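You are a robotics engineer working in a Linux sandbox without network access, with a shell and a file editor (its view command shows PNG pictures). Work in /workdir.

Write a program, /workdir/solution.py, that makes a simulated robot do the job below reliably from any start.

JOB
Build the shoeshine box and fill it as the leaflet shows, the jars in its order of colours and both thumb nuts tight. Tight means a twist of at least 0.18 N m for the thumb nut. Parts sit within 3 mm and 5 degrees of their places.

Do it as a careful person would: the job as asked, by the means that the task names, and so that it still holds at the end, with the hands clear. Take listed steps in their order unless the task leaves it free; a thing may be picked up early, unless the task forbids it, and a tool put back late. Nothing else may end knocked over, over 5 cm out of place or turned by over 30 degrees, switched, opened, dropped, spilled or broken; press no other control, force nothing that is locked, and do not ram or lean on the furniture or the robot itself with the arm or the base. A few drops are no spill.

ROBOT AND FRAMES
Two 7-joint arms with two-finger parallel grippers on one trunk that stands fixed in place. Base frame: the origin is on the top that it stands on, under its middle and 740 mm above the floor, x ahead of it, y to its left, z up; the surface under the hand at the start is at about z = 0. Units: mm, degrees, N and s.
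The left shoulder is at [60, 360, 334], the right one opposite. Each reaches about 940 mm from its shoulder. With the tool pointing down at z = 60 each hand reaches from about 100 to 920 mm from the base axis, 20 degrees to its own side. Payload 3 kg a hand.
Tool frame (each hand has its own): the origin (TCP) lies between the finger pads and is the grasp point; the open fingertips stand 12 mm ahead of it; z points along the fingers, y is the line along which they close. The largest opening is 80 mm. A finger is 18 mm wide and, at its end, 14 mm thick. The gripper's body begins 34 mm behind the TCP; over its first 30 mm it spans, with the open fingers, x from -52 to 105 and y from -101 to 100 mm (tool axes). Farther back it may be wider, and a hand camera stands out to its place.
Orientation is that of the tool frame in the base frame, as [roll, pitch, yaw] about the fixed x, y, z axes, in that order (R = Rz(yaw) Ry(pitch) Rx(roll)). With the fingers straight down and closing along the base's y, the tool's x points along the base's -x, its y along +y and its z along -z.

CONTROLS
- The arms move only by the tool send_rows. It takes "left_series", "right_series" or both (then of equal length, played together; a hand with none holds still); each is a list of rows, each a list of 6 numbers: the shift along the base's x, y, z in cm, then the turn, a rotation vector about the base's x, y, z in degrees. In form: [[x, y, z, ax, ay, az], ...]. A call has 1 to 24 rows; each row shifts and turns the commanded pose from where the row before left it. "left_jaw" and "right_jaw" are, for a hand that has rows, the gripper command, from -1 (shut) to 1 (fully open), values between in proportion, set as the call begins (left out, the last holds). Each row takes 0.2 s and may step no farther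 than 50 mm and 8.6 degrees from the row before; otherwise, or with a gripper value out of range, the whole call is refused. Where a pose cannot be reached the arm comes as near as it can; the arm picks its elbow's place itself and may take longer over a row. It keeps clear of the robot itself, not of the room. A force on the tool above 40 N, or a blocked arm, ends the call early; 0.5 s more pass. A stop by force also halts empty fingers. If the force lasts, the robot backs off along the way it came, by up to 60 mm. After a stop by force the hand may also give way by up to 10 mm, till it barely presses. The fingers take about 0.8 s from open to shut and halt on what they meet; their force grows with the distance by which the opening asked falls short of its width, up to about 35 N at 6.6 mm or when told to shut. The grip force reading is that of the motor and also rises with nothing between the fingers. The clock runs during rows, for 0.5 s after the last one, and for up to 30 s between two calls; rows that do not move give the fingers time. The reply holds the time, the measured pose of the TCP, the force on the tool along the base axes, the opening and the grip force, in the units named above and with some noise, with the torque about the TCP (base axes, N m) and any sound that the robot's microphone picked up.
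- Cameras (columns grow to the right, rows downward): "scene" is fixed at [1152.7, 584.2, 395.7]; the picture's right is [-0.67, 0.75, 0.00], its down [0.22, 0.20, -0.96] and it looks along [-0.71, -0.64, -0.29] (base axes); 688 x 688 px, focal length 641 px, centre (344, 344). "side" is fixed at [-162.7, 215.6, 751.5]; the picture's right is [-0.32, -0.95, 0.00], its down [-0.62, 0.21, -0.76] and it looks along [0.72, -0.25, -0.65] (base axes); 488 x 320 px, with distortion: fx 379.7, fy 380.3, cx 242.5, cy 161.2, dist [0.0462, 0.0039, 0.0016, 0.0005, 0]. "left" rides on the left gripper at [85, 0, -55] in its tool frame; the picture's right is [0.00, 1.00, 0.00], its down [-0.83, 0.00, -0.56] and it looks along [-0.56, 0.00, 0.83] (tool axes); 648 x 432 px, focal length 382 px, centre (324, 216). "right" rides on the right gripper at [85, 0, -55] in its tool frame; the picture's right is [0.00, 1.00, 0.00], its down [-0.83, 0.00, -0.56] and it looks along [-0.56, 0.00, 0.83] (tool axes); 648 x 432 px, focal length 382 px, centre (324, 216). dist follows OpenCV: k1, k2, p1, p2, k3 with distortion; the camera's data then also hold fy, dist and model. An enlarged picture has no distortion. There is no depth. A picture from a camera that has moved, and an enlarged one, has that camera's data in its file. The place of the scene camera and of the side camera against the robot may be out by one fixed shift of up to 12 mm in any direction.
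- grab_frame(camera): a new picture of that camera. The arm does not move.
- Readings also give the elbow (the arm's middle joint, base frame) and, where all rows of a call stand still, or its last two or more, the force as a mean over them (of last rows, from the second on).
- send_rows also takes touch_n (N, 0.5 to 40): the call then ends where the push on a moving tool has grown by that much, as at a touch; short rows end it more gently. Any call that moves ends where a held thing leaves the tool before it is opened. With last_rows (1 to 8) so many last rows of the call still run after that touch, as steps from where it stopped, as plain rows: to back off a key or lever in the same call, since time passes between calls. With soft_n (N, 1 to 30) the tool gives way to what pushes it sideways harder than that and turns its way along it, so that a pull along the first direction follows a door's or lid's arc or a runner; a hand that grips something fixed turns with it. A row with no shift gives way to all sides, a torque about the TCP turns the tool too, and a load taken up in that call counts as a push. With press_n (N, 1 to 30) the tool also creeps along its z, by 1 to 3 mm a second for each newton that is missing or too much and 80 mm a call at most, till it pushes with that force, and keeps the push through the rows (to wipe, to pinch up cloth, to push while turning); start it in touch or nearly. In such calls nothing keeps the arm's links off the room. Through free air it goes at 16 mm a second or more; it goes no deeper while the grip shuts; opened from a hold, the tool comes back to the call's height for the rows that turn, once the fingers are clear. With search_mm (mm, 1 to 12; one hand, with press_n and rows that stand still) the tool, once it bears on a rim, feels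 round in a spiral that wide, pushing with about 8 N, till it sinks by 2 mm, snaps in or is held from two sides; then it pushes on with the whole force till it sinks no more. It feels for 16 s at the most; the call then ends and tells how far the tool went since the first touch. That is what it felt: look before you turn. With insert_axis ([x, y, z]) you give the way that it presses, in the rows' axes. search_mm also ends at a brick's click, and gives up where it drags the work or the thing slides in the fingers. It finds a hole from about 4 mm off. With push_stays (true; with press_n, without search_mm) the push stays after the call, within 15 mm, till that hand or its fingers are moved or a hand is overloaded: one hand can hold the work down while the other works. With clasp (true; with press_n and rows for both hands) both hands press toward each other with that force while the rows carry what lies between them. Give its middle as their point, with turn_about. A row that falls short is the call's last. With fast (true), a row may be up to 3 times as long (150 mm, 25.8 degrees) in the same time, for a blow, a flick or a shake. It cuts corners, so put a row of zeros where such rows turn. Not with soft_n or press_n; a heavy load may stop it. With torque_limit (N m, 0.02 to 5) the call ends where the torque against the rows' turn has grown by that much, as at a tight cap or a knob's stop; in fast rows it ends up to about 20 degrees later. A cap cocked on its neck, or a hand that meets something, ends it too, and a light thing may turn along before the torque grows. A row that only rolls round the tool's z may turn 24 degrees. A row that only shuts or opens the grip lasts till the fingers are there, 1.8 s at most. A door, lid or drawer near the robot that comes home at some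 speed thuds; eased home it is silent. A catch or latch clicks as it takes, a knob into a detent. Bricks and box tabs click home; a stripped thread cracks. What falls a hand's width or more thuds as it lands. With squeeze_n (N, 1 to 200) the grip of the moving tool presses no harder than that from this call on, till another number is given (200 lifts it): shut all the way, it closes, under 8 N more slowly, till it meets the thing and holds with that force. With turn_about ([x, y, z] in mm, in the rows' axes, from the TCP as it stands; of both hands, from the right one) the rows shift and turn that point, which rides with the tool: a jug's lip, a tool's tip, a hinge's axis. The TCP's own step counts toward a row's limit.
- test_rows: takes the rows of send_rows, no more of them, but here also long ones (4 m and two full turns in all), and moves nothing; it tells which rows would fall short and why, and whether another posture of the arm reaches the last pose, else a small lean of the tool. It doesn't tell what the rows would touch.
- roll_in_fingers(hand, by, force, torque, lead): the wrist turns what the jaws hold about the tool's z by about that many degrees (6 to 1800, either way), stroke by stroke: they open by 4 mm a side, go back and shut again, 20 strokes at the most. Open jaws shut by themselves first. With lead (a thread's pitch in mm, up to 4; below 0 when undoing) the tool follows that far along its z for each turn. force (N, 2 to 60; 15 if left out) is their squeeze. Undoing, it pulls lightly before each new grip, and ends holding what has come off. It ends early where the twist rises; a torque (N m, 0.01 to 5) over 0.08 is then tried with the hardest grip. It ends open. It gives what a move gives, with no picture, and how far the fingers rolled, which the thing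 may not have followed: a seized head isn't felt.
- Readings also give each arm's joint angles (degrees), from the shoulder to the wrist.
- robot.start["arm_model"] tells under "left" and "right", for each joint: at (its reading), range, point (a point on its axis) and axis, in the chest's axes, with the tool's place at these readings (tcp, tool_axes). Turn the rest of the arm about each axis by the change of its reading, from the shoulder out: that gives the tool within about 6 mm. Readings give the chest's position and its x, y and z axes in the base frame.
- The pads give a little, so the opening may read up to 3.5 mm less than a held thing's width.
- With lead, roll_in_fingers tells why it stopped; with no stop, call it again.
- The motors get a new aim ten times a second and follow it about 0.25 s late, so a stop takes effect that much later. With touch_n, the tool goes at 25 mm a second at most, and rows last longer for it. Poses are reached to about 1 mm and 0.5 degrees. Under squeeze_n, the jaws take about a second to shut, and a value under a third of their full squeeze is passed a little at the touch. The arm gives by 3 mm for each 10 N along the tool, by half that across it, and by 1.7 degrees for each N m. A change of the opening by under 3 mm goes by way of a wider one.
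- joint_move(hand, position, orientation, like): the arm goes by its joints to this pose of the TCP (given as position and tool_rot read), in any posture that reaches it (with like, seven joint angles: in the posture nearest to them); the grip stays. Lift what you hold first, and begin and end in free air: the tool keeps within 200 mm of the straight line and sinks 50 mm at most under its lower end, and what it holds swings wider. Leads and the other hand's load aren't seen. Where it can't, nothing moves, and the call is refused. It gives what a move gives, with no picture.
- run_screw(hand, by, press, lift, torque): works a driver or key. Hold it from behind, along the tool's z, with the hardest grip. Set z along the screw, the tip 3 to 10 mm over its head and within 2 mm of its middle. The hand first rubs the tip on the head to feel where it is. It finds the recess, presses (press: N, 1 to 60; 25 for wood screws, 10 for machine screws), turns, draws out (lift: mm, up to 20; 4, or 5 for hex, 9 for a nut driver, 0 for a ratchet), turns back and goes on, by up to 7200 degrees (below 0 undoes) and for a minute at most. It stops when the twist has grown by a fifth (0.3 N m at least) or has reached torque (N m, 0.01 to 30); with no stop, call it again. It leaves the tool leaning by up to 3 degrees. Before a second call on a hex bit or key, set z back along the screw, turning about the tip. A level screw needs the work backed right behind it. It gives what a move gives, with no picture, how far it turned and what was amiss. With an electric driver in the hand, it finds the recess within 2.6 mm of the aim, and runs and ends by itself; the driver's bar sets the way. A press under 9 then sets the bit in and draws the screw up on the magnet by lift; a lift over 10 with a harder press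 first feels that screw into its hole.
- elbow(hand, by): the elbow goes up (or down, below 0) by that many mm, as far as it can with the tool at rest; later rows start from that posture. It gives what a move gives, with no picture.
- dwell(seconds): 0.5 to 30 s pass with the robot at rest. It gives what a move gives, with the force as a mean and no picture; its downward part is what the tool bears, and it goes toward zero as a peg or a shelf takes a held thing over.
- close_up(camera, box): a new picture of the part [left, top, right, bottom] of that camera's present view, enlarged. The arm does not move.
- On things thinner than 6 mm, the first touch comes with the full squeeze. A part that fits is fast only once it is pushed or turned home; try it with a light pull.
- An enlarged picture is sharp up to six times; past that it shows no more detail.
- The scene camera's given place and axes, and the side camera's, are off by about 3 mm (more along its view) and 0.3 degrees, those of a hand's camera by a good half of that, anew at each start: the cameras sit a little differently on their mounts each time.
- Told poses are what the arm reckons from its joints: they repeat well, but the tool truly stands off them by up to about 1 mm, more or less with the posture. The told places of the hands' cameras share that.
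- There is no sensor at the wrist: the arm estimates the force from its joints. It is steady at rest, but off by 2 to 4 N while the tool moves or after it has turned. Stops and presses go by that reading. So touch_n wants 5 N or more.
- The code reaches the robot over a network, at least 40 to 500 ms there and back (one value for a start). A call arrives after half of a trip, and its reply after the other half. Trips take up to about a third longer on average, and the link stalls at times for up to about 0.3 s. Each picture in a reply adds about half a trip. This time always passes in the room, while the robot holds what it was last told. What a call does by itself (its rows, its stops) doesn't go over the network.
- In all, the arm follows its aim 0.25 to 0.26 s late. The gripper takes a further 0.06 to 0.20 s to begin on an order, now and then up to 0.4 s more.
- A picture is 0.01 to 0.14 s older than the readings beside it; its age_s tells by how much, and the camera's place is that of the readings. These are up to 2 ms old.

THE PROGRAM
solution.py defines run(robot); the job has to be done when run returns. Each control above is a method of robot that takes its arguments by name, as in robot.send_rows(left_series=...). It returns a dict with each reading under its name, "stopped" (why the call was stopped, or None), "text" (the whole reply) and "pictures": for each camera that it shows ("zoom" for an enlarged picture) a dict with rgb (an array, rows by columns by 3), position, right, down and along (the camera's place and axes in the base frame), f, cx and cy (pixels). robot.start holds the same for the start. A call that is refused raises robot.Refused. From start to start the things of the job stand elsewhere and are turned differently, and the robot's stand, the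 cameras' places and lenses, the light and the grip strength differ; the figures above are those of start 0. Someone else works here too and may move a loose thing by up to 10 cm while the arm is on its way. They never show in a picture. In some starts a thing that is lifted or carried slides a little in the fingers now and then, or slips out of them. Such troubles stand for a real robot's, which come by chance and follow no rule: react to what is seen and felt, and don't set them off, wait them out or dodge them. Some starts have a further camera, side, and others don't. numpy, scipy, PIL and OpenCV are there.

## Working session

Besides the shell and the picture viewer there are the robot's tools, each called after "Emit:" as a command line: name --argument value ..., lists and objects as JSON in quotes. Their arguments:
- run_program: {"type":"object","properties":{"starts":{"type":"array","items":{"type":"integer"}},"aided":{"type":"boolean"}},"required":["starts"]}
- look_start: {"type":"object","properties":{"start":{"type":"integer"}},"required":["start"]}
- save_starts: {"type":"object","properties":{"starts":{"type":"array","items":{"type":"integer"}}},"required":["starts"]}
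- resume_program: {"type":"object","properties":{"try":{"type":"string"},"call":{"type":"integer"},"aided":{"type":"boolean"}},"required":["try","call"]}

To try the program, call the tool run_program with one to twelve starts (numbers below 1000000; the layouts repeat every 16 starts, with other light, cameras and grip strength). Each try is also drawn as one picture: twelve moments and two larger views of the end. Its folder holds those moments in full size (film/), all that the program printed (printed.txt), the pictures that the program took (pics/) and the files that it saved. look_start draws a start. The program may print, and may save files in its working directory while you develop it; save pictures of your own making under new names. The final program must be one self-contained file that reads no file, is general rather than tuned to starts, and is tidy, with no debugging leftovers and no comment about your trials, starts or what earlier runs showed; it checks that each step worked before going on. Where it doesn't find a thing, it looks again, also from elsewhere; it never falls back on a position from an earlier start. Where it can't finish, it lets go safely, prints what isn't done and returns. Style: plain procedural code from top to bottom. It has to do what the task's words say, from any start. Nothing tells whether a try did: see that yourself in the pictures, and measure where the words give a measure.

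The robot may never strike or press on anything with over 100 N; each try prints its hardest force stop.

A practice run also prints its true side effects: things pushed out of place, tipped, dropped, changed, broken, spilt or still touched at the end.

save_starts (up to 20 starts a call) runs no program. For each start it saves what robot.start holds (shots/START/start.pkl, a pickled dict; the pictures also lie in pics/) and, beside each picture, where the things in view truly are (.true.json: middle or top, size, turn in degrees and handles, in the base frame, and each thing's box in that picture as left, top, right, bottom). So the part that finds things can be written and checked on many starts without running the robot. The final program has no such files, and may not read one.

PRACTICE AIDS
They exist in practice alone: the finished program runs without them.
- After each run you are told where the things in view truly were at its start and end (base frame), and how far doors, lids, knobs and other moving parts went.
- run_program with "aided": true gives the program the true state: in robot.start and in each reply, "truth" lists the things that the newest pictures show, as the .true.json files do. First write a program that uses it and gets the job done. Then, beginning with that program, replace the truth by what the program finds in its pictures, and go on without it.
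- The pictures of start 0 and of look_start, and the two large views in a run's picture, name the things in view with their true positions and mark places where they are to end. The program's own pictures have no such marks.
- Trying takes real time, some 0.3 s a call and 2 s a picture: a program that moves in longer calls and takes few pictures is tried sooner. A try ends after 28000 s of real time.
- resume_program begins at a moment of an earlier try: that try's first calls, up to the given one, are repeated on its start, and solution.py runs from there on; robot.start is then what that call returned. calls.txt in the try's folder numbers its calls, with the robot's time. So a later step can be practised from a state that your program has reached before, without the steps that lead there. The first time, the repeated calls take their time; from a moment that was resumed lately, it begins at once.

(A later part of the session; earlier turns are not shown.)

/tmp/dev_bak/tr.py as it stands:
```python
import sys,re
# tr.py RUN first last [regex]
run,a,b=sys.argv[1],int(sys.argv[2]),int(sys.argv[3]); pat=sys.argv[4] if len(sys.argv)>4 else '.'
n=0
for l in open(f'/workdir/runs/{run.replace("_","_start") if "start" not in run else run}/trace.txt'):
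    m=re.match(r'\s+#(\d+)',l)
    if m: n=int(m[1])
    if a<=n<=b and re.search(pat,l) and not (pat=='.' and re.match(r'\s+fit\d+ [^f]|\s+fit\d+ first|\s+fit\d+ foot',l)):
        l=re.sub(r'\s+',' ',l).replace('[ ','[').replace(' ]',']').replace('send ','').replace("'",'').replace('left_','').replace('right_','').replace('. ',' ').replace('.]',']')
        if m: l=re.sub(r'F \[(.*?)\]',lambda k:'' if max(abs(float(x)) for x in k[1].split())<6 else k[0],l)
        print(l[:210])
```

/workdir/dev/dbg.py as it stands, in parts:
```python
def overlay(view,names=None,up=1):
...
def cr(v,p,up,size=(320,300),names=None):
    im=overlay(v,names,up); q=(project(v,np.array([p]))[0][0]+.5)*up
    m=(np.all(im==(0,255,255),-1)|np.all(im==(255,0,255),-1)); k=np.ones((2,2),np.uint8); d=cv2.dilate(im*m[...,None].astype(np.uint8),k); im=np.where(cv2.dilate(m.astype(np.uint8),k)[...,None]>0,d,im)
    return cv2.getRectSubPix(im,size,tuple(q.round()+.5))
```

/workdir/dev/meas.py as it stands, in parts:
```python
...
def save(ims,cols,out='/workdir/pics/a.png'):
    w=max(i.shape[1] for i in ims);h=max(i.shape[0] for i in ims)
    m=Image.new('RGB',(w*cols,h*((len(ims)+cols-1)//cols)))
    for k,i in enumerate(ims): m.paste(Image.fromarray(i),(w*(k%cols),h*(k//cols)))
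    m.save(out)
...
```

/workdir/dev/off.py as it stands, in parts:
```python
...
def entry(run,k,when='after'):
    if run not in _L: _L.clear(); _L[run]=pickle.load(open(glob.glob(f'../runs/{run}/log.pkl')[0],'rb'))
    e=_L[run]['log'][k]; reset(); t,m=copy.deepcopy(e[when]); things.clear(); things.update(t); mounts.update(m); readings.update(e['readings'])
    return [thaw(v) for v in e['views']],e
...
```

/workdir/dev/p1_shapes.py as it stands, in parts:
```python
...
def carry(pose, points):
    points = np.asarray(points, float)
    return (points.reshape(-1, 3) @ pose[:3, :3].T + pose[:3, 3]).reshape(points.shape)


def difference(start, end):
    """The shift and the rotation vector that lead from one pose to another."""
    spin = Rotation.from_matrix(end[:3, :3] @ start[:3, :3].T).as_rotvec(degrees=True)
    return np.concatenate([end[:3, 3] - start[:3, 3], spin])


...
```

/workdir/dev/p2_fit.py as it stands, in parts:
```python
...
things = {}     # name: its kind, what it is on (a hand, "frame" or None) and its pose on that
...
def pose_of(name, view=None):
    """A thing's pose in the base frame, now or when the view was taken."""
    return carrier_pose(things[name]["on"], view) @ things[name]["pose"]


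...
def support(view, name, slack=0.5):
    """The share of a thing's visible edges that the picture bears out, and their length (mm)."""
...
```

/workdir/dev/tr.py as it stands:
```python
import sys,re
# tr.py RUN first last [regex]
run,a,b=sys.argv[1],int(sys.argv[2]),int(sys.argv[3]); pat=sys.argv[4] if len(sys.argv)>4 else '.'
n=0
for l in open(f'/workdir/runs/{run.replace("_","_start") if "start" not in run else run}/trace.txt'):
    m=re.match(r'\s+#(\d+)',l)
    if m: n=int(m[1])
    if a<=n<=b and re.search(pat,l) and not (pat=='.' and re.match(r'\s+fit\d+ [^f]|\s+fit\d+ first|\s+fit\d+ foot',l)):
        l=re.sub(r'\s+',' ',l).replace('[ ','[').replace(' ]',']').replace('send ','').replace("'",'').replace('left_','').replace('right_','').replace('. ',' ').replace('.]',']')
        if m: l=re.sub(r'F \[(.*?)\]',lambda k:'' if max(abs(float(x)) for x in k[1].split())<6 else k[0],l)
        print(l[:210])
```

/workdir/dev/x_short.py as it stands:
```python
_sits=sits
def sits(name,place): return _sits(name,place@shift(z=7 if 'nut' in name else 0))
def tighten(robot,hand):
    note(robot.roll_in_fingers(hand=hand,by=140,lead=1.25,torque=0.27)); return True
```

```bash
cd /workdir/dev; t(){ python3 tr.py $1 $2 $3 | grep -v 'measure\|s0.[0-9]* .[0-9.]*. $' | cut -c1-125; echo; }; t 016_31 436 452; t 016_34 255 280; t 016_42 259 276; t 016_32 338 356; t 016_34 321 331
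```

```text
 #437 857s r5 [490.2 28 182.1] [180 0.1 -105.5]  w 25.4 E-239 
 fit287 frame d[-0.1 -0.1 -0.1 -0 -0.1 0] s0.12 [0.69, 0.78] 
 best288 first nut on right L=0.78 d[-0.2 -0.1 -0.2 -0 0.1 0.3] at [490 27 168] lean 1 
 #440 861s r1 [489.8 27.7 177.2] [179.4 -0.4 -105.5]  w 25.4 E-236 
 #441 863s r5 {touch_n: 10} [490.1 27.9 174.7] [179.4 -0.4 -105.5]  w 25.4 E-236 stopped in row 5 (right hand) touch 
 fit291 frame d[-0.2 0.3 -0.6 0 -0 0] s0.11 [0.67, 0.78] 
 best292 first nut on right L=0.82 d[-0.2 -0.2 -0.2 -0.2 -0 0.3] at [490 27 160] lean 0 
 #444 868s r2 [489.9 27.7 182.4] [179.7 -0.6 -105.5]  w 25.4 E-238 
 fit295 frame d[-0.1 -0 -0.2 0 -0 0] s0.12 [0.71, 0.78] 
 best296 first nut on right L=0.81 d[0 0 0 -0.1 -0.1 -0.1] at [490 27 168] lean 0 
 #447 872s r1 [489.9 27.7 177.5] [179.8 -0.6 -106.1]  w 25.4 E-236 
 #448 877s r21 {touch_n: 10} [489.2 27.5 167.8] [179.8 -0.5 -105.8]  w 25.4 E-234 
 fit299 frame d[-0 -0.1 -0.3 -0 0 -0] s0.11 [0.74, 0.78] 
 best300 first nut on right L=0.85 d[-0 0 -0.1 -0.1 0.4 -0.3] at [489 27 153] lean 0 
 > put(right,first nut)=True 
 #451 889s roll r0 {by: 140, lead: 1.25, torque: 0.27} [489.1 25.9 166.9] [-179.6 0 113.9]  w 40.7 E-226 fingers rolled: 140.
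 #452 890s r2 {jaw: 0.02} [489.1 25.9 166.9] [-179.6 0 113.9]  w 40.7 E-226 

 #257 453s r12 [523.2 35.1 181.2] [179.5 -25.2 -179.9]  w 5.7 E-234 
 fit166 frame d[-0.4 -0.3 -0.1 0.1 -0.1 0] s0.14 [0.64, 0.63] 
 best167 first end panel on right L=0.73 d[-0.4 -0.2 0.5 -0.1 -0.1 0] at [504 35 77] lean 1 
 #260 457s r1 [521.8 35.3 177.5] [179 -24.5 -179.7]  w 5.7 E-235 
 #261 459s r5 {touch_n: 10} [522 35.5 173.6] [179.1 -24.5 -179.8]  w 5.7 E-234 stopped in row 5 (right hand) touch 
 fit170 frame d[0.3 -0.1 0.1 0.2 -0.2 -0.1] s0.14 [0.68, 0.62] 
 best171 first end panel on right L=0.73 d[0 -0.3 0 -0.1 -0.1 0.3] at [504 36 69] lean 0 
 #264 463s r2 [522.9 35.3 181.1] [179 -25 179.8]  w 5.7 E-235 
 fit174 frame d[-0.1 0.1 -0.1 0.2 -0.2 0] s0.14 [0.64, 0.62] 
 best175 first end panel on right L=0.73 d[-0.3 -0.6 0.2 -0.3 0.1 0.1] at [504 36 77] lean 1 
 #267 467s r1 [522.9 35.3 177.5] [179 -25 179.8]  w 5.7 E-235 
 #268 471s r24 {touch_n: 10} [523.4 35.2 173.7] [178.8 -24.7 -179.8]  w 5.7 E-235 stopped in row 16 (right hand) touch 
 fit178 frame d[-0.1 -0.1 -0.1 0.2 -0.2 0] s0.14 [0.66, 0.63] 
 best179 first end panel on right L=0.73 d[0.3 -0.5 0.2 -0.2 -0.2 0.2] at [505 36 69] lean 1 
 #271 475s r2 [522.4 34.9 181] [179.1 -24.7 -179.9]  w 5.7 E-235 
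 fit182 frame d[-0.2 0.3 -0 0.1 -0.2 0] s0.15 [0.59, 0.61] 
 best183 first end panel on right L=0.73 d[-0 -0.6 -0 -0.3 0.1 0.1] at [504 36 76] lean 0 
 #274 479s r1 [522.3 36 177.1] [179.1 -24.7 -179.9]  w 5.7 E-234 
 #275 480s r1 [522.4 36 177.3] [179.1 -24.7 -179.9]  w 5.7 E-234 
 #276 485s r24 {touch_n: 10} [522.7 34.6 165.7] [179.1 -24.6 -179.8]  w 5.7 E-233 
 #277 486s r1 {touch_n: 10} [522.7 34.8 165.1] [179.2 -24.5 -179.9]  w 5.7 E-233 
 fit186 frame d[-0 -0.3 0.2 0.2 -0.2 -0] s0.13 [0.67, 0.62] 
 best187 first end panel on right L=0.73 d[0.2 -0.3 0.5 -0 -0.3 0.2] at [504 35 61] lean 0 
 #280 494s r20 {touch_n: 10} [523.1 34.8 118.1] [179.1 -24.6 -179.9]  w 5.7 E-225 
 > put(right,first end panel)=True 

 #259 585s r1 [510.9 40.2 178] [179.2 -24.9 -179.3]  w 5.6 E-224 
 #260 586s r1 [510.9 40.2 177.9] [179.2 -24.9 -179.3]  w 5.6 E-224 
 #261 588s r5 {touch_n: 10} [510.7 40.1 174] [179.2 -24.8 -179.3]  w 5.6 E-223 stopped in row 5 (right hand) touch 
 fit171 frame d[0.1 0.2 -0.2 0 -0 0] s0.13 [0.83, 0.71] 
 best172 first end panel on right L=0.80 d[-0 -0.3 0.3 -0.1 -0.1 0.2] at [490 40 69] lean 0 
 #264 594s r2 [510.5 39.2 180.7] [179.7 -24.9 180]  w 5.6 E-224 
 fit175 frame d[-0.2 0.3 -0.2 0 -0 0] s0.13 [0.83, 0.72] 
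 best176 first end panel on right L=0.79 d[-0.2 -0.5 0.3 -0.2 0.2 0.1] at [489 39 76] lean 0 
 #267 600s r1 [511 40.3 177.6] [179.2 -24.6 -179.3]  w 5.6 E-224 
 #268 601s r1 [511.1 40.3 178] [179.2 -24.6 -179.3]  w 5.6 E-224 
 #269 602s r1 [510.7 39.4 177.4] [179.4 -25.2 -179.4]  w 5.6 E-224 
 #270 604s r1 [510.7 39.9 177.5] [179.5 -25.2 -179.4]  w 5.6 E-224 
 #271 605s r1 [510.6 39.8 177.2] [179.8 -24.8 179.9]  w 5.6 E-224 
 #272 611s r24 {touch_n: 10} [510.6 40.1 165.3] [179.7 -24.9 -179.8]  w 5.6 E-221 
 fit179 frame d[0.1 -0.2 0.5 0 -0 0] s0.13 [0.82, 0.71] 
 best180 first end panel on right L=0.79 d[-0.2 -0.2 0.7 -0 -0 0.2] at [489 40 61] lean 0 
 #275 620s r20 {touch_n: 10} [511.2 39.7 118.4] [179.6 -25.1 -179.7]  w 5.6 E-212 
 > put(right,first end panel)=True 
 #276 622s r2 {jaw: -0.65} [510.2 40.3 117.3] [179.5 -25.1 -179.7]  w 13.6 E-212 

 #339 590s r2 {jaw: -1.0} [499 -451.5 48.4] [-179.9 -19.8 -90.2]  w 5.7 E-367 
 #340 591s r6 [498.6 -451.6 78.4] [-179.9 -19.9 -90.2]  w 4.9 E-370 
 > take(right,second side panel)=True 
 #341 596s r16 [578.2 -141.8 219] [-179.8 -20.1 -89.8]  w 4.9 E-292 
 fit218 frame d[-0.9 0 -0.1 -0.1 0.2 -0] s0.13 [0.69, 0.55] 
 best219 second side panel on right L=0.46 d[5.8 0.2 -24.3 0.1 -2.9 -0.1] at [578 -100 155] lean 3 
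 #344 602s r10 [578.3 -139.9 139] [179.8 -17.3 -90.2]  w 4.9 E-279 
 fit222 frame d[0.7 0.1 -0.3 -0 0.2 0] s0.10 [0.77, 0.61] 
 best223 second side panel on right L=0.45 d[-0.2 0.3 -0.6 0.2 -0.7 -0.1] at [579 -94 76] lean 1 
 #347 606s r1 [576.8 -141.3 133.1] [179.8 -16.7 -89.7]  w 4.9 E-280 
 #348 607s r1 [577.8 -140.5 134.3] [179.8 -16.6 -89.7]  w 4.9 E-280 
 #349 609s r6 {touch_n: 10} [578.3 -138.6 122.5] [179.9 -16.4 -89.6]  w 4.9 E-277 
 fit226 frame d[0.1 -0 -0.7 0 0.2 0] s0.12 [0.75, 0.61] 
 best227 second side panel on right L=0.45 d[4.8 -1 -4.1 -1.3 -5.1 -0.2] at [578 -97 56] lean 5 
 #352 614s r5 [577.2 -143.2 135.9] [-179 -12.1 -90.3]  w 4.9 E-288 
 fit230 frame d[-0.2 -0.1 -0.2 -0 0.2 0] s0.10 [0.72, 0.6] 
 best231 second side panel on right L=0.52 d[0 0.5 0.4 0.9 -0.4 0.4] at [578 -97 73] lean 1 
 #355 619s r1 [577.5 -142.5 133.5] [-179.6 -11 -90.2]  w 4.9 E-290 
 #356 624s r24 {touch_n: 10} [577.4 -140.8 122.8] [-179.4 -10.6 -90.2]  w 4.9 E-288 

 #323 570s r8 [428 -138.2 116.1] [-179.2 -19.8 -90.6]  w 5.7 E-294 
 fit218 frame d[-0.1 0.1 -0.4 0.1 0 -0] s0.10 [0.67, 0.7] 
 best219 first side panel on right L=0.61 d[1.4 -0.3 -0.1 -0 -0.4 0.2] at [428 -95 76] lean 0 
 #326 574s r1 [427.4 -136.5 111.6] [-179.1 -19.4 -91.1]  w 5.7 E-292 
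 #327 576s r5 {touch_n: 10} [427.4 -136.2 101.1] [-179.1 -18.7 -91.1]  w 5.7 E-290 
 fit222 frame d[0 0.2 0.4 0.1 0 -0] s0.11 [0.62, 0.68] 
 best223 first side panel on right L=0.60 d[-6 0.9 2.8 0.4 2.1 -0.4] at [429 -87 64] lean 3 
 #330 580s r5 [428.2 -141.3 114.5] [-179.8 -22.5 -90.5]  w 5.7 E-290 
 fit226 frame d[-0.2 -0.3 -0.5 0.1 0.1 -0] s0.12 [0.65, 0.7] 
 best227 first side panel on right L=0.62 d[0.7 -0.1 -0 0.1 0.3 0.1] at [428 -95 74] lean 1 
```

```bash
cd /workdir/dev; export OMP_NUM_THREADS=1 OPENBLAS_NUM_THREADS=1; python3 tr.py 016_34 310 324 best | cut -c1-125
cat > /tmp/v.py <<'E'
exec(open('/workdir/dev/off.py').read())
ims=[]
for run,k in(('016_start32',224),('016_start34',220)):
    V,e=entry(run,k); n=list(e['spreads'])[0]; P=pose_of(n); print([support(v,n) for v in V],difference(np.eye(4),things[n]['pose']@things[n]['grip']['pose']))
    ims+=[np.hstack([overlay(V[0],[n])[:,174:474],cr(V[1],carry(P,(0,0,25)),2,(900,432),[n])])]
save(ims,1)
E
python3 /tmp/v.py | tr -s ' '
```

```text
 best211 first side panel on None L=0.57 d[0.5 1.4 -0.2 0.1 0 0] at [456 -403 9] lean 0 
 best212 first side panel on None L=0.62 d[2.2 0 -0.1 0 0.1 0] at [456 -406 9] lean 0 
 best215 first side panel on right L=0.62 d[3.8 -0.4 -0.2 -0.5 -0.2 0] at [428 -97 135] lean 1 
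 best219 first side panel on right L=0.61 d[1.4 -0.3 -0.1 -0 -0.4 0.2] at [428 -95 76] lean 0 
[(0.45152703326125604, 328.1503742771646), (0.7979937210265103, 820.7412425398077)] [-4.78 -0.18 21.61 0.31 3.58 0.32]
[(0.5828749731733006, 337.5823657518646), (0.7941406390336209, 512.6902455561892)] [ 4.62 0.19 2.18 -0.77 0.4 -0.46]
```

View /workdir/pics/a.png

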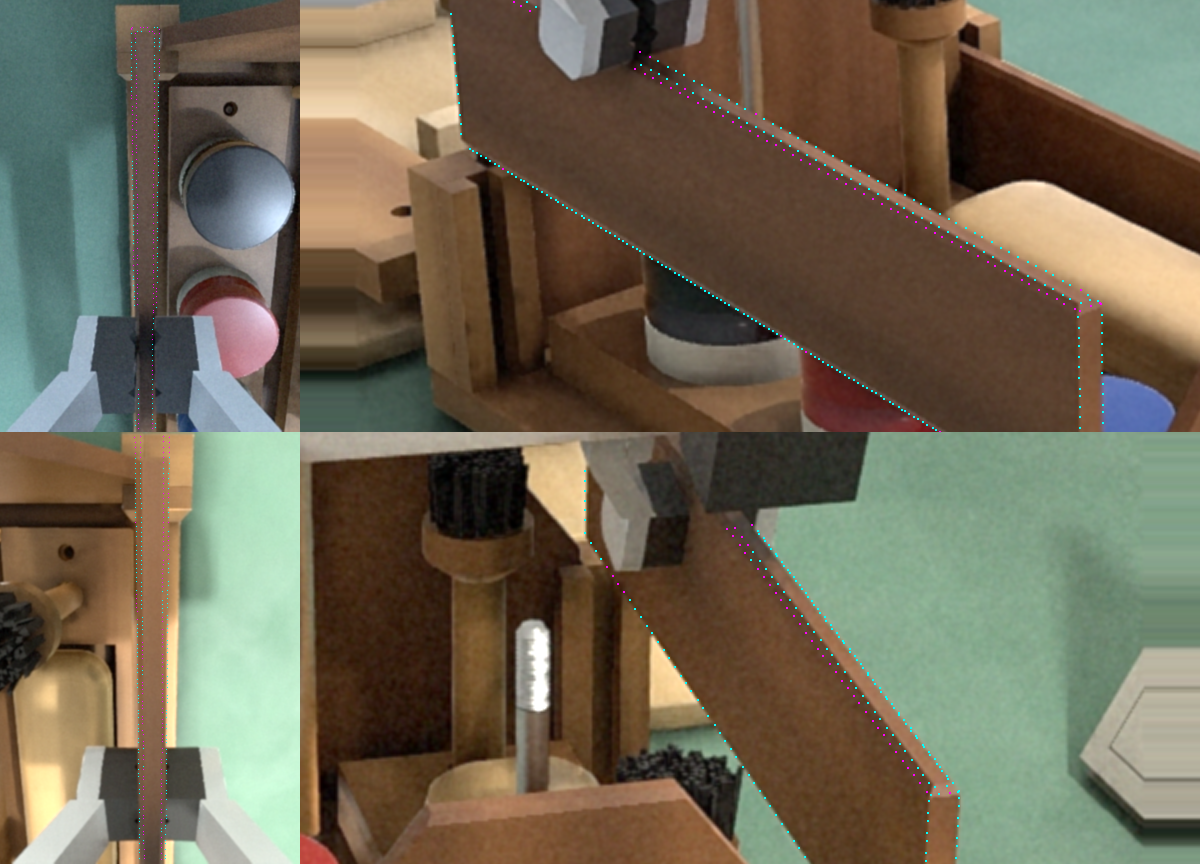

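```bash
cd /workdir/dev; t(){ python3 tr.py $1 $2 $3 | grep -v 'measure\|fit' | cut -c1-135; echo; }; t 016_39 122 129; t 016_40 222 236; t 014_20 322 326; python3 tr.py 014_26 66 135 | grep -B3 'left the tool' | cut -c1-135
```

```text
 #122 233s l2 {jaw: -1.0} [458.1 301.9 41.7] [-179.7 0.1 31.1]  w 45.4 E367 
 #123 235s l6 [457.6 301.8 71.4] [-179.7 0.1 31.1]  w 45.1 E365 
 > take(left,red jar)=True 
 #124 240s l19 [540.9 -91.9 221.2] [180 -0.1 89.6]  w 45.1 E263 
 best74 red jar on left L=0.74 d[2 -0.4 -16.5 -0.5 -0.5 -0] at [541 -90 172] lean 1 
 #127 247s l15 [540 -93.4 86.6] [-179 0.4 89.6]  w 45.1 E240 
 best78 red jar on left L=0.80 d[-0.3 0.3 0.1 0.5 0.5 -0] at [539 -92 37] lean 1 

 #223 418s l15 {touch_n: 10} [384.7 274.9 92.4] [-179.5 0.3 105.4]  w 42.5 E341 
 best143 second dauber on None L=0.58 d[0.1 -0.4 0.4 -0.1 -0 0.3] at [384 275 9] lean 0 
 #225 420s l2 {jaw: -1.0} [384.7 274.9 92.5] [-179.5 0.3 105.4]  w 23.2 E341 
 #226 422s l6 [384.6 274.8 122.2] [-179.5 0.3 105.4]  w 23.2 E354 
 > take(left,second dauber)=True 
 #227 426s l14 [460.2 -2.9 181.8] [179.9 -0.1 57.7]  w 23.2 E272 
 best146 second dauber on left L=0.70 d[5.1 -0.6 2 -0.3 -2.5 0] at [464 1 100] lean 3 
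 #230 431s l9 [460 -4.5 118.8] [-179.4 2.5 57.8]  w 23.2 E253 
 best150 second dauber on left L=0.72 d[-3.9 -0.4 0.3 -0.2 2.4 0] at [459 -6 37] lean 2 
 #233 436s l1 [460 -4.9 114.1] [-179.3 0.1 57.8]  w 23.2 E248 
 #234 438s l8 {touch_n: 10} [460.7 -5 97.5] [-179.3 0.1 57.7] F [-0.5 0.9 6.8] w 23.2 E242 
 best154 second dauber on left L=0.73 d[2.1 0.8 -0.3 0.7 -1.5 -0] at [462 -2 16] lean 2 
 > put(left,second dauber)=True 

 #322 597s r15 {touch_n: 10} [367.2 -420.1 127.3] [-179.9 0.2 -90.4]  w 24.4 
 best140 second end panel on None L=0.83 d[-0.2 -0.1 0.6 0 0.2 -0] at [367 -404 8] lean 0 
 #324 599s r2 {jaw: -1.0} [367.1 -420.1 127.4] [-179.9 0.2 -90.4]  w 5.6 
 #325 601s r6 [366.8 -420.2 157.6] [180 0.1 -90.4]  w 5.6 
 > take(right,second end panel)=True 
 > put(right,second end panel)=False 

 #73 147s l2 {jaw: -1.0} [548.2 240.9 26.7] [-179.7 0.3 88.2]  w 55.4 
 #74 149s l6 [548.3 240.8 55.9] [-179.7 0.3 88.2]  w 55.4 
 > take(left,brush holder)=True 
 #75 152s l16 [546.6 236.8 207.6] [-179.8 0.3 88.2]  w 0.0 stopped in row 8 (left hand): the held thing left the tool; the commanded po
--
 fit35 frame d[-3.7 -6.6 2.2 -0.1 0.1 -0] s1.30 [0.23, 0.8] 
 best36 brush holder on left L=0.52 d[1.1 -0.6 -2.1 0.1 -2.4 -0.2] at [454 -89 186] lean 2 
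 > measure(left,brush holder)=0.56 
 #94 191s l16 [459.3 -56.3 140.3] [-180 2 90.3]  w 0.0 stopped in row 9 (left hand): the held thing left the tool; the commanded pose i
```

```bash
cd /workdir/dev; t(){ python3 tr.py $1 $2 $3 | grep -v 'measure\|fit' | cut -c1-135; echo; }; t 016_31 385 392; t 016_36 336 342; t 016_39 346 351; t 016_39 373 378; t 016_41 364 369; grep -c thud ../runs/016*/trace.txt | tr '\n' ' '
```

```text
 #385 760s r1 [488.5 -64.5 173.3] [-179.5 -19.7 -90.5]  w 43.5 E-251 
 #386 762s r5 {touch_n: 10} [488.2 -65.1 162.6] [-179.5 -19.7 -90.5]  w 43.5 E-248 
 best252 top bar on right L=0.93 d[-0.2 -0 -0.2 0.1 -0 0.1] at [488 -85 153] lean 0 
 #389 769s r8 {touch_n: 10} [488.4 -65 155.7] [-179.5 -19.7 -90.5]  w 43.5 E-245 stopped in row 6 (right hand) touch 
 #390 771s r24 {touch_n: 10} [488.9 -65 155.7] [-179.7 -19.7 -90.6]  w 43.5 E-245 stopped in row 7 (right hand) touch 
 #391 773s r24 {touch_n: 10} [489 -65 155.8] [-179.6 -19.7 -90.6]  w 43.5 E-245 stopped in row 7 (right hand) touch 
 > put(right,top bar)=True 
 #392 774s r2 {jaw: 0.45} [489 -65 155.7] [-179.6 -19.6 -90.6]  w 58.5 E-245 

 #336 632s r5 {touch_n: 10} [555.7 -138.5 97.3] [179.8 -19.9 -90]  w 5.4 E-260 
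 best226 second side panel on right L=0.65 d[0 -0.2 -0.1 -0.3 0 -0] at [556 -90 58] lean 0 
 #339 640s r16 {touch_n: 10} [555.6 -138.5 70.6] [179.8 -20 -90]  w 5.4 E-253 stopped in row 14 (right hand) touch 
 #340 642s r22 {touch_n: 10} [555.6 -138.2 70.5] [179.7 -20.1 -90]  w 5.4 E-253 stopped in row 9 (right hand) touch 
 #341 644s r22 {touch_n: 10} [555.9 -137.7 68.4] [179.3 -20.4 -90.1]  w 5.4 E-252 stopped in row 7 (right hand) touch 
 > put(right,second side panel)=True 
 #342 645s r2 {jaw: -0.76} [557 -137.8 67.2] [179.7 -20.1 -90.7]  w 9.0 E-252 

 #346 635s r5 {touch_n: 10} [576.8 -140.9 96.9] [179.4 -19.5 -90.3]  w 5.5 E-260 
 best234 second side panel on right L=0.69 d[-0 -0.2 -0.3 -0.2 0.1 0] at [577 -92 58] lean 0 
 #349 643s r16 {touch_n: 10} [576.7 -140.7 70.1] [179.4 -19.5 -90.3]  w 5.5 E-255 stopped in row 14 (right hand) touch 
 #350 646s r22 {touch_n: 10} [576.8 -140.9 70.1] [179.3 -19.6 -90.2]  w 5.5 E-255 stopped in row 7 (right hand) touch 
 #351 647s r22 {touch_n: 10} [576.8 -140.8 70.1] [179.2 -19.6 -90.2]  w 5.5 E-255 stopped in row 7 (right hand) touch 
 > put(right,second side panel)=True 

 #373 687s r5 {touch_n: 10} [501.2 -74.5 159.8] [179.8 -20 -90.1]  w 43.6 E-265 
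 best252 top bar on right L=0.81 d[-0.2 0 -1 -0.1 -0.1 0.1] at [501 -93 150] lean 0 
 #376 694s r8 {touch_n: 10} [501.2 -74.2 154.8] [179.7 -20 -90]  w 43.6 E-264 stopped in row 6 (right hand) touch 
 #377 696s r24 {touch_n: 10} [501.3 -74.3 154.8] [179.8 -20 -90]  w 43.6 E-264 stopped in row 11 (right hand) touch 
 #378 702s r24 {touch_n: 10} [501.6 -73.6 144.6] [-180 -19.8 -90.2]  w 43.6 E-262 

 #364 618s r5 {touch_n: 10} [562.4 -140.8 99] [179.6 -19.9 -90.6]  w 5.7 E-227 
 best232 second side panel on right L=0.66 d[0.1 -0.2 -0.2 -0.2 -0 0] at [563 -93 59] lean 0 
 #367 624s r16 {touch_n: 10} [562.5 -140.8 71.1] [179.6 -19.9 -90.6]  w 5.7 E-218 stopped in row 14 (right hand) touch 
 #368 626s r20 {touch_n: 10} [562.6 -140.5 70.8] [179.3 -20.1 -90.3]  w 5.6 E-218 stopped in row 7 (right hand) touch 
 #369 628s r19 {touch_n: 10} [562.4 -140.1 70.8] [179.3 -20.2 -90.3]  w 5.6 E-218 stopped in row 5 (right hand) touch 
 > put(right,second side panel)=True 

../runs/016_start31/trace.txt:0 ../runs/016_start32/trace.txt:0 ../runs/016_start33/trace.txt:0 ../runs/016_start34/trace.txt:0 ../runs/016_start35/trace.txt:1 ../runs/016_start36/trace.txt:0 ../runs/016_start37/trace.txt:0 ../runs/016_start38/trace.txt:0 ../runs/016_start39/trace.txt:0 ../runs/016_start40/trace.txt:0 ../runs/016_start41/trace.txt:0 ../runs/016_start42/trace.txt:0 
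```

```bash
cd /workdir/dev; ls -la; wc -l p*.py hook.py x_short.py; cat mk.sh; cat p4_move.py
```

```text
total 176
drwxr-xr-x 3 agent agent  4096 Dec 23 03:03 .
drwxr-xr-x 7 agent agent  4096 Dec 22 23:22 ..
-rw-r--r-- 1 agent agent   976 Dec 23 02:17 conv.py
-rw-r--r-- 1 agent agent  1464 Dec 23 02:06 dbg.py
-rw-r--r-- 1 agent agent  4705 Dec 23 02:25 hook.py
-rw-r--r-- 1 agent agent  1470 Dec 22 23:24 meas.py
-rwxr-xr-x 1 agent agent   371 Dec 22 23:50 mk.sh
-rw-r--r-- 1 agent agent  3396 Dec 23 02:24 off.py
drwxr-xr-x 2 agent agent  4096 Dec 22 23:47 old
-rw-r--r-- 1 agent agent  4779 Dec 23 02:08 p1_shapes.py
-rw-r--r-- 1 agent agent  4844 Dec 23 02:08 p1b_models.py
-rw-r--r-- 1 agent agent 11054 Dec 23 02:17 p2_fit.py
-rw-r--r-- 1 agent agent  7644 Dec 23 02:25 p3_find.py
-rw-r--r-- 1 agent agent  6973 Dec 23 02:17 p4_move.py
-rw-r--r-- 1 agent agent 18735 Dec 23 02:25 p5_job.py
-rw-r--r-- 1 agent agent   478 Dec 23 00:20 rep.py
-rw-r--r-- 1 agent agent   323 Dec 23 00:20 show.py
-rw-r--r-- 1 agent agent   880 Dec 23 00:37 t2.py
-rw-r--r-- 1 agent agent  1457 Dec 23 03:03 t_acc.py
-rw-r--r-- 1 agent agent   708 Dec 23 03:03 t_accs.py
-rw-r--r-- 1 agent agent  1236 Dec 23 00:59 t_brush.py
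-rw-r--r-- 1 agent agent  1532 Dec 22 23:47 t_col.py
-rw-r--r-- 1 agent agent   845 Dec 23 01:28 t_daub.py
-rw-r--r-- 1 agent agent  2205 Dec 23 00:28 t_find.py
-rw-r--r-- 1 agent agent  1021 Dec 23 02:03 t_hyp.py
-rw-r--r-- 1 agent agent  1290 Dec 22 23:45 t_mount.py
-rw-r--r-- 1 agent agent   877 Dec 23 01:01 t_plan.py
-rw-r--r-- 1 agent agent  1487 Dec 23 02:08 t_replay.py
-rw-r--r-- 1 agent agent   682 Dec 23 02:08 t_sum.py
-rw-r--r-- 1 agent agent   736 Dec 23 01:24 tr.py
-rw-r--r-- 1 agent agent    23 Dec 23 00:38 x1.py
-rw-r--r-- 1 agent agent   203 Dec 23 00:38 x_short.py
  132 p1_shapes.py
   86 p1b_models.py
  225 p2_fit.py
  143 p3_find.py
  171 p4_move.py
  387 p5_job.py
   83 hook.py
    4 x_short.py
 1231 total
#!/bin/sh
# mk.sh [extra files]: dev build;  mk.sh final: clean build
cd /workdir/dev
if [ "$1" = final ]; then cat p1_shapes.py p1b_models.py p2_fit.py p3_find.py p4_move.py p5_job.py > ../solution.py
else cat p1_shapes.py p1b_models.py p2_fit.py p3_find.py p4_move.py p5_job.py hook.py "$@" > ../solution.py; fi
cd ..; python3 -c "import solution" ; rm -rf __pycache__
# ---------------------------------------------------------------- moving

WRIST_MIDDLE = {"left": 100.0, "right": 260.0}
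LOWEST_WAY = 68.0   # clears the racks and stands, and the jars wherever they may have been put


def pointing_down(yaw, tilt=0.0):
    """The tool pointing down with its camera toward yaw; tilt swings the camera's view toward straight down."""
    return turn(z=yaw) @ turn(x=180) @ turn(y=tilt)


PARKED = {"left": shift(400, 480, 380) @ pointing_down(150), "right": shift(450, -450, 380) @ pointing_down(230)}


def note(reply):
    readings.update({key: value for key, value in reply.items() if key != "pictures"})
    return reply


def as_row(step):
    return (np.asarray(step) * [0.1, 0.1, 0.1, 1, 1, 1]).tolist()


def send(robot, hand, steps, **options):
    """Sends steps (mm and degrees) to one arm and tells why they were stopped, if they were."""
    rows = [as_row(step) for step in steps]
    for first in range(0, len(rows), 24):
        stopped = note(robot.send_rows(**{hand + "_series": rows[first:first + 24]}, **options))["stopped"]
        if stopped:
            return stopped
    return None


def between(hand, start, end, shares):
    """Poses on the straight way between two, with the wrist turning through the middle of its range."""
    middle = pointing_down(WRIST_MIDDLE[hand])
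    first, last = difference(middle, start), difference(middle, end)
    steps = [first + share * (last - first) for share in shares]
    return [shift(*step[:3]) @ turn(*step[3:]) @ middle for step in steps]


def move(robot, hand, goals, stride=40.0, **options):
    """Takes the tool through the poses, by at most stride mm a row."""
    path = [tool_pose(hand)]
    for goal in goals:
        halfway = difference(path[-1], between(hand, path[-1], goal, [0.5])[0])
        count = int(max(2 * length(halfway[:3]) / stride, 2 * length(halfway[3:]) / 8)) + 1
        sizes = np.array([0.4] + [1] * count + [0.4] if count > 1 else [1])
        path += between(hand, path[-1], goal, np.cumsum(sizes) / sizes.sum())
    return send(robot, hand, [difference(a, b) for a, b in zip(path, path[1:])], **options)


def trim(robot, hand, goal, points, tolerance):
    """Corrects the tool till these points (tool frame) are within the tolerance of where the goal puts them."""
    for _ in range(4):
        if length((carry(tool_pose(hand), points) - carry(goal, points)) * [1, 1, 0.3]).max() < tolerance:
            return
        send(robot, hand, [0.6 * difference(tool_pose(hand), goal).clip(-4, 4)])


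def jaw(hand, width):
    return {hand + "_jaw": float(np.clip(width / 40 - 1, -1, 1))}


def set_jaws(robot, hand, width):
    send(robot, hand, [np.zeros(6)] * 2, **jaw(hand, width))


def surroundings(hand, but=None):
    """The faces of everything that doesn't move with this hand."""
    return cKDTree(np.vstack([carry(pose_of(name), shape_of(name)["skin"]) for name in things
                              if name != but and things[name]["on"] != hand]), balanced_tree=False)


def gap(obstacles, points, enough):
    return min(obstacles.query(points, distance_upper_bound=enough)[0].min(), enough)


def at_height(pose, height):
    return shift(z=height - pose[2, 3]) @ pose


def cross_over(robot, hand, goal, **options):
    """Goes up and across to above the goal, as low as the things on the way allow."""
    start, obstacles = tool_pose(hand), surroundings(hand)
    load = np.vstack([carry(thing["pose"], shape_of(name)["skin"][::3]) for name, thing in things.items()
                      if thing["on"] == hand])
    way = between(hand, start, goal, np.linspace(0, 1, int(length(difference(start, goal)) / 15) + 2))
    swept = np.vstack([carry(at_height(pose, 0), load) for pose in way])
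    height = max(start[2, 3], goal[2, 3], LOWEST_WAY - swept[:, 2].min())
    while height < 400 and gap(obstacles, swept + [0, 0, height], 18) < 18:
        height += 15
    return move(robot, hand, [at_height(start, height), at_height(goal, height)], **options)


def travel(robot, hand, goal, **options):
    stopped = cross_over(robot, hand, goal, **options)
    return stopped or (move(robot, hand, [goal]) if tool_pose(hand)[2, 3] > goal[2, 3] + 5 else None)


def lift(robot, hand, height, stride):
    return move(robot, hand, [shift(z=height) @ tool_pose(hand)], stride)


def in_reach(robot, hand, goal):
    way = between(hand, tool_pose(hand), goal, (0, 0.5, 1))
    rows = [as_row(difference(a, b)) for a, b in zip(way, way[1:])]
    return "row 2" not in robot.test_rows(**{hand + "_series": rows})["text"]


def is_parked(hand):
    return length(difference(tool_pose(hand), PARKED[hand])) < 30


def park(robot, hand):
    if not is_parked(hand):
        travel(robot, hand, PARKED[hand])


def other_hand(hand):
    return HANDS[hand == "left"]


# ---------------------------------------------------------------- looking

def snap(robot, camera):
    return make_view(note(robot.grab_frame(camera=camera))["pictures"][camera], camera)


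def zoom(robot, camera, points):
    """An enlarged picture that just takes in the points."""
    whole = make_view(robot.start["pictures"][camera], camera)
    full = np.array(whole["image"].shape[1::-1])
    pixels = project(whole, points)[0].clip(0, full)
    size = full * np.clip(((np.ptp(pixels, axis=0) + 16) / full).max(), 1 / 6, 1)
    corner = ((pixels.min(0) + pixels.max(0) - size) / 2).clip(0, full - size)
    box = [int(round(value)) for value in (*corner, *(corner + size))]
    return make_view(note(robot.close_up(camera=camera, box=box))["pictures"]["zoom"], camera)


def look_over(robot, hand, x, y, distance):
    """Two pictures of a place on the table, from above and a little to either side."""
    views = []
    for side in (1, -1):
        camera = shift(x, y) @ turn(x=7 * side, y=8 * side) @ shift(z=distance)
        for yaw in (180, WRIST_MIDDLE[hand], 2 * WRIST_MIDDLE[hand] - 180):
            tool = camera @ pointing_down(yaw, CAMERA_SLANT) @ shift(*-CAMERA_PLACE)
            if in_reach(robot, hand, tool):
                travel(robot, hand, tool, **jaw(hand, 80))
                break
        views.append(snap(robot, hand))
    return views


def calibrate_mount(robot, hand):
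    """Finds how the camera sits on the hand from where it shows the open fingers."""
    name = hand + " hand"
    pads = [lattice((-9, 9), (side * 37, side * 62), (-10, 14)) for side in (-1, 1)]
    views = [zoom(robot, hand, carry(tool_pose(hand), pad)) for pad in pads]
    results = []
    for guess in lattice((-2, 2), (-3, 0, 3), (0,)):
        things[name]["pose"] = shift(*guess)
        fit(views, {name: (3, 3, 3, 0.08, 0.08, 0.08)}, 5)
        results.append((min(support(view, name, 0.2)[0] for view in views), things[name]["pose"]))
    score, pose = max(results, key=lambda result: result[0])
    things[name]["pose"] = np.eye(4)
    if score > 0.5:
        mounts[hand] = inverse(pose @ CAMERA_SEAT) @ CAMERA_SEAT
    return score > 0.5
```

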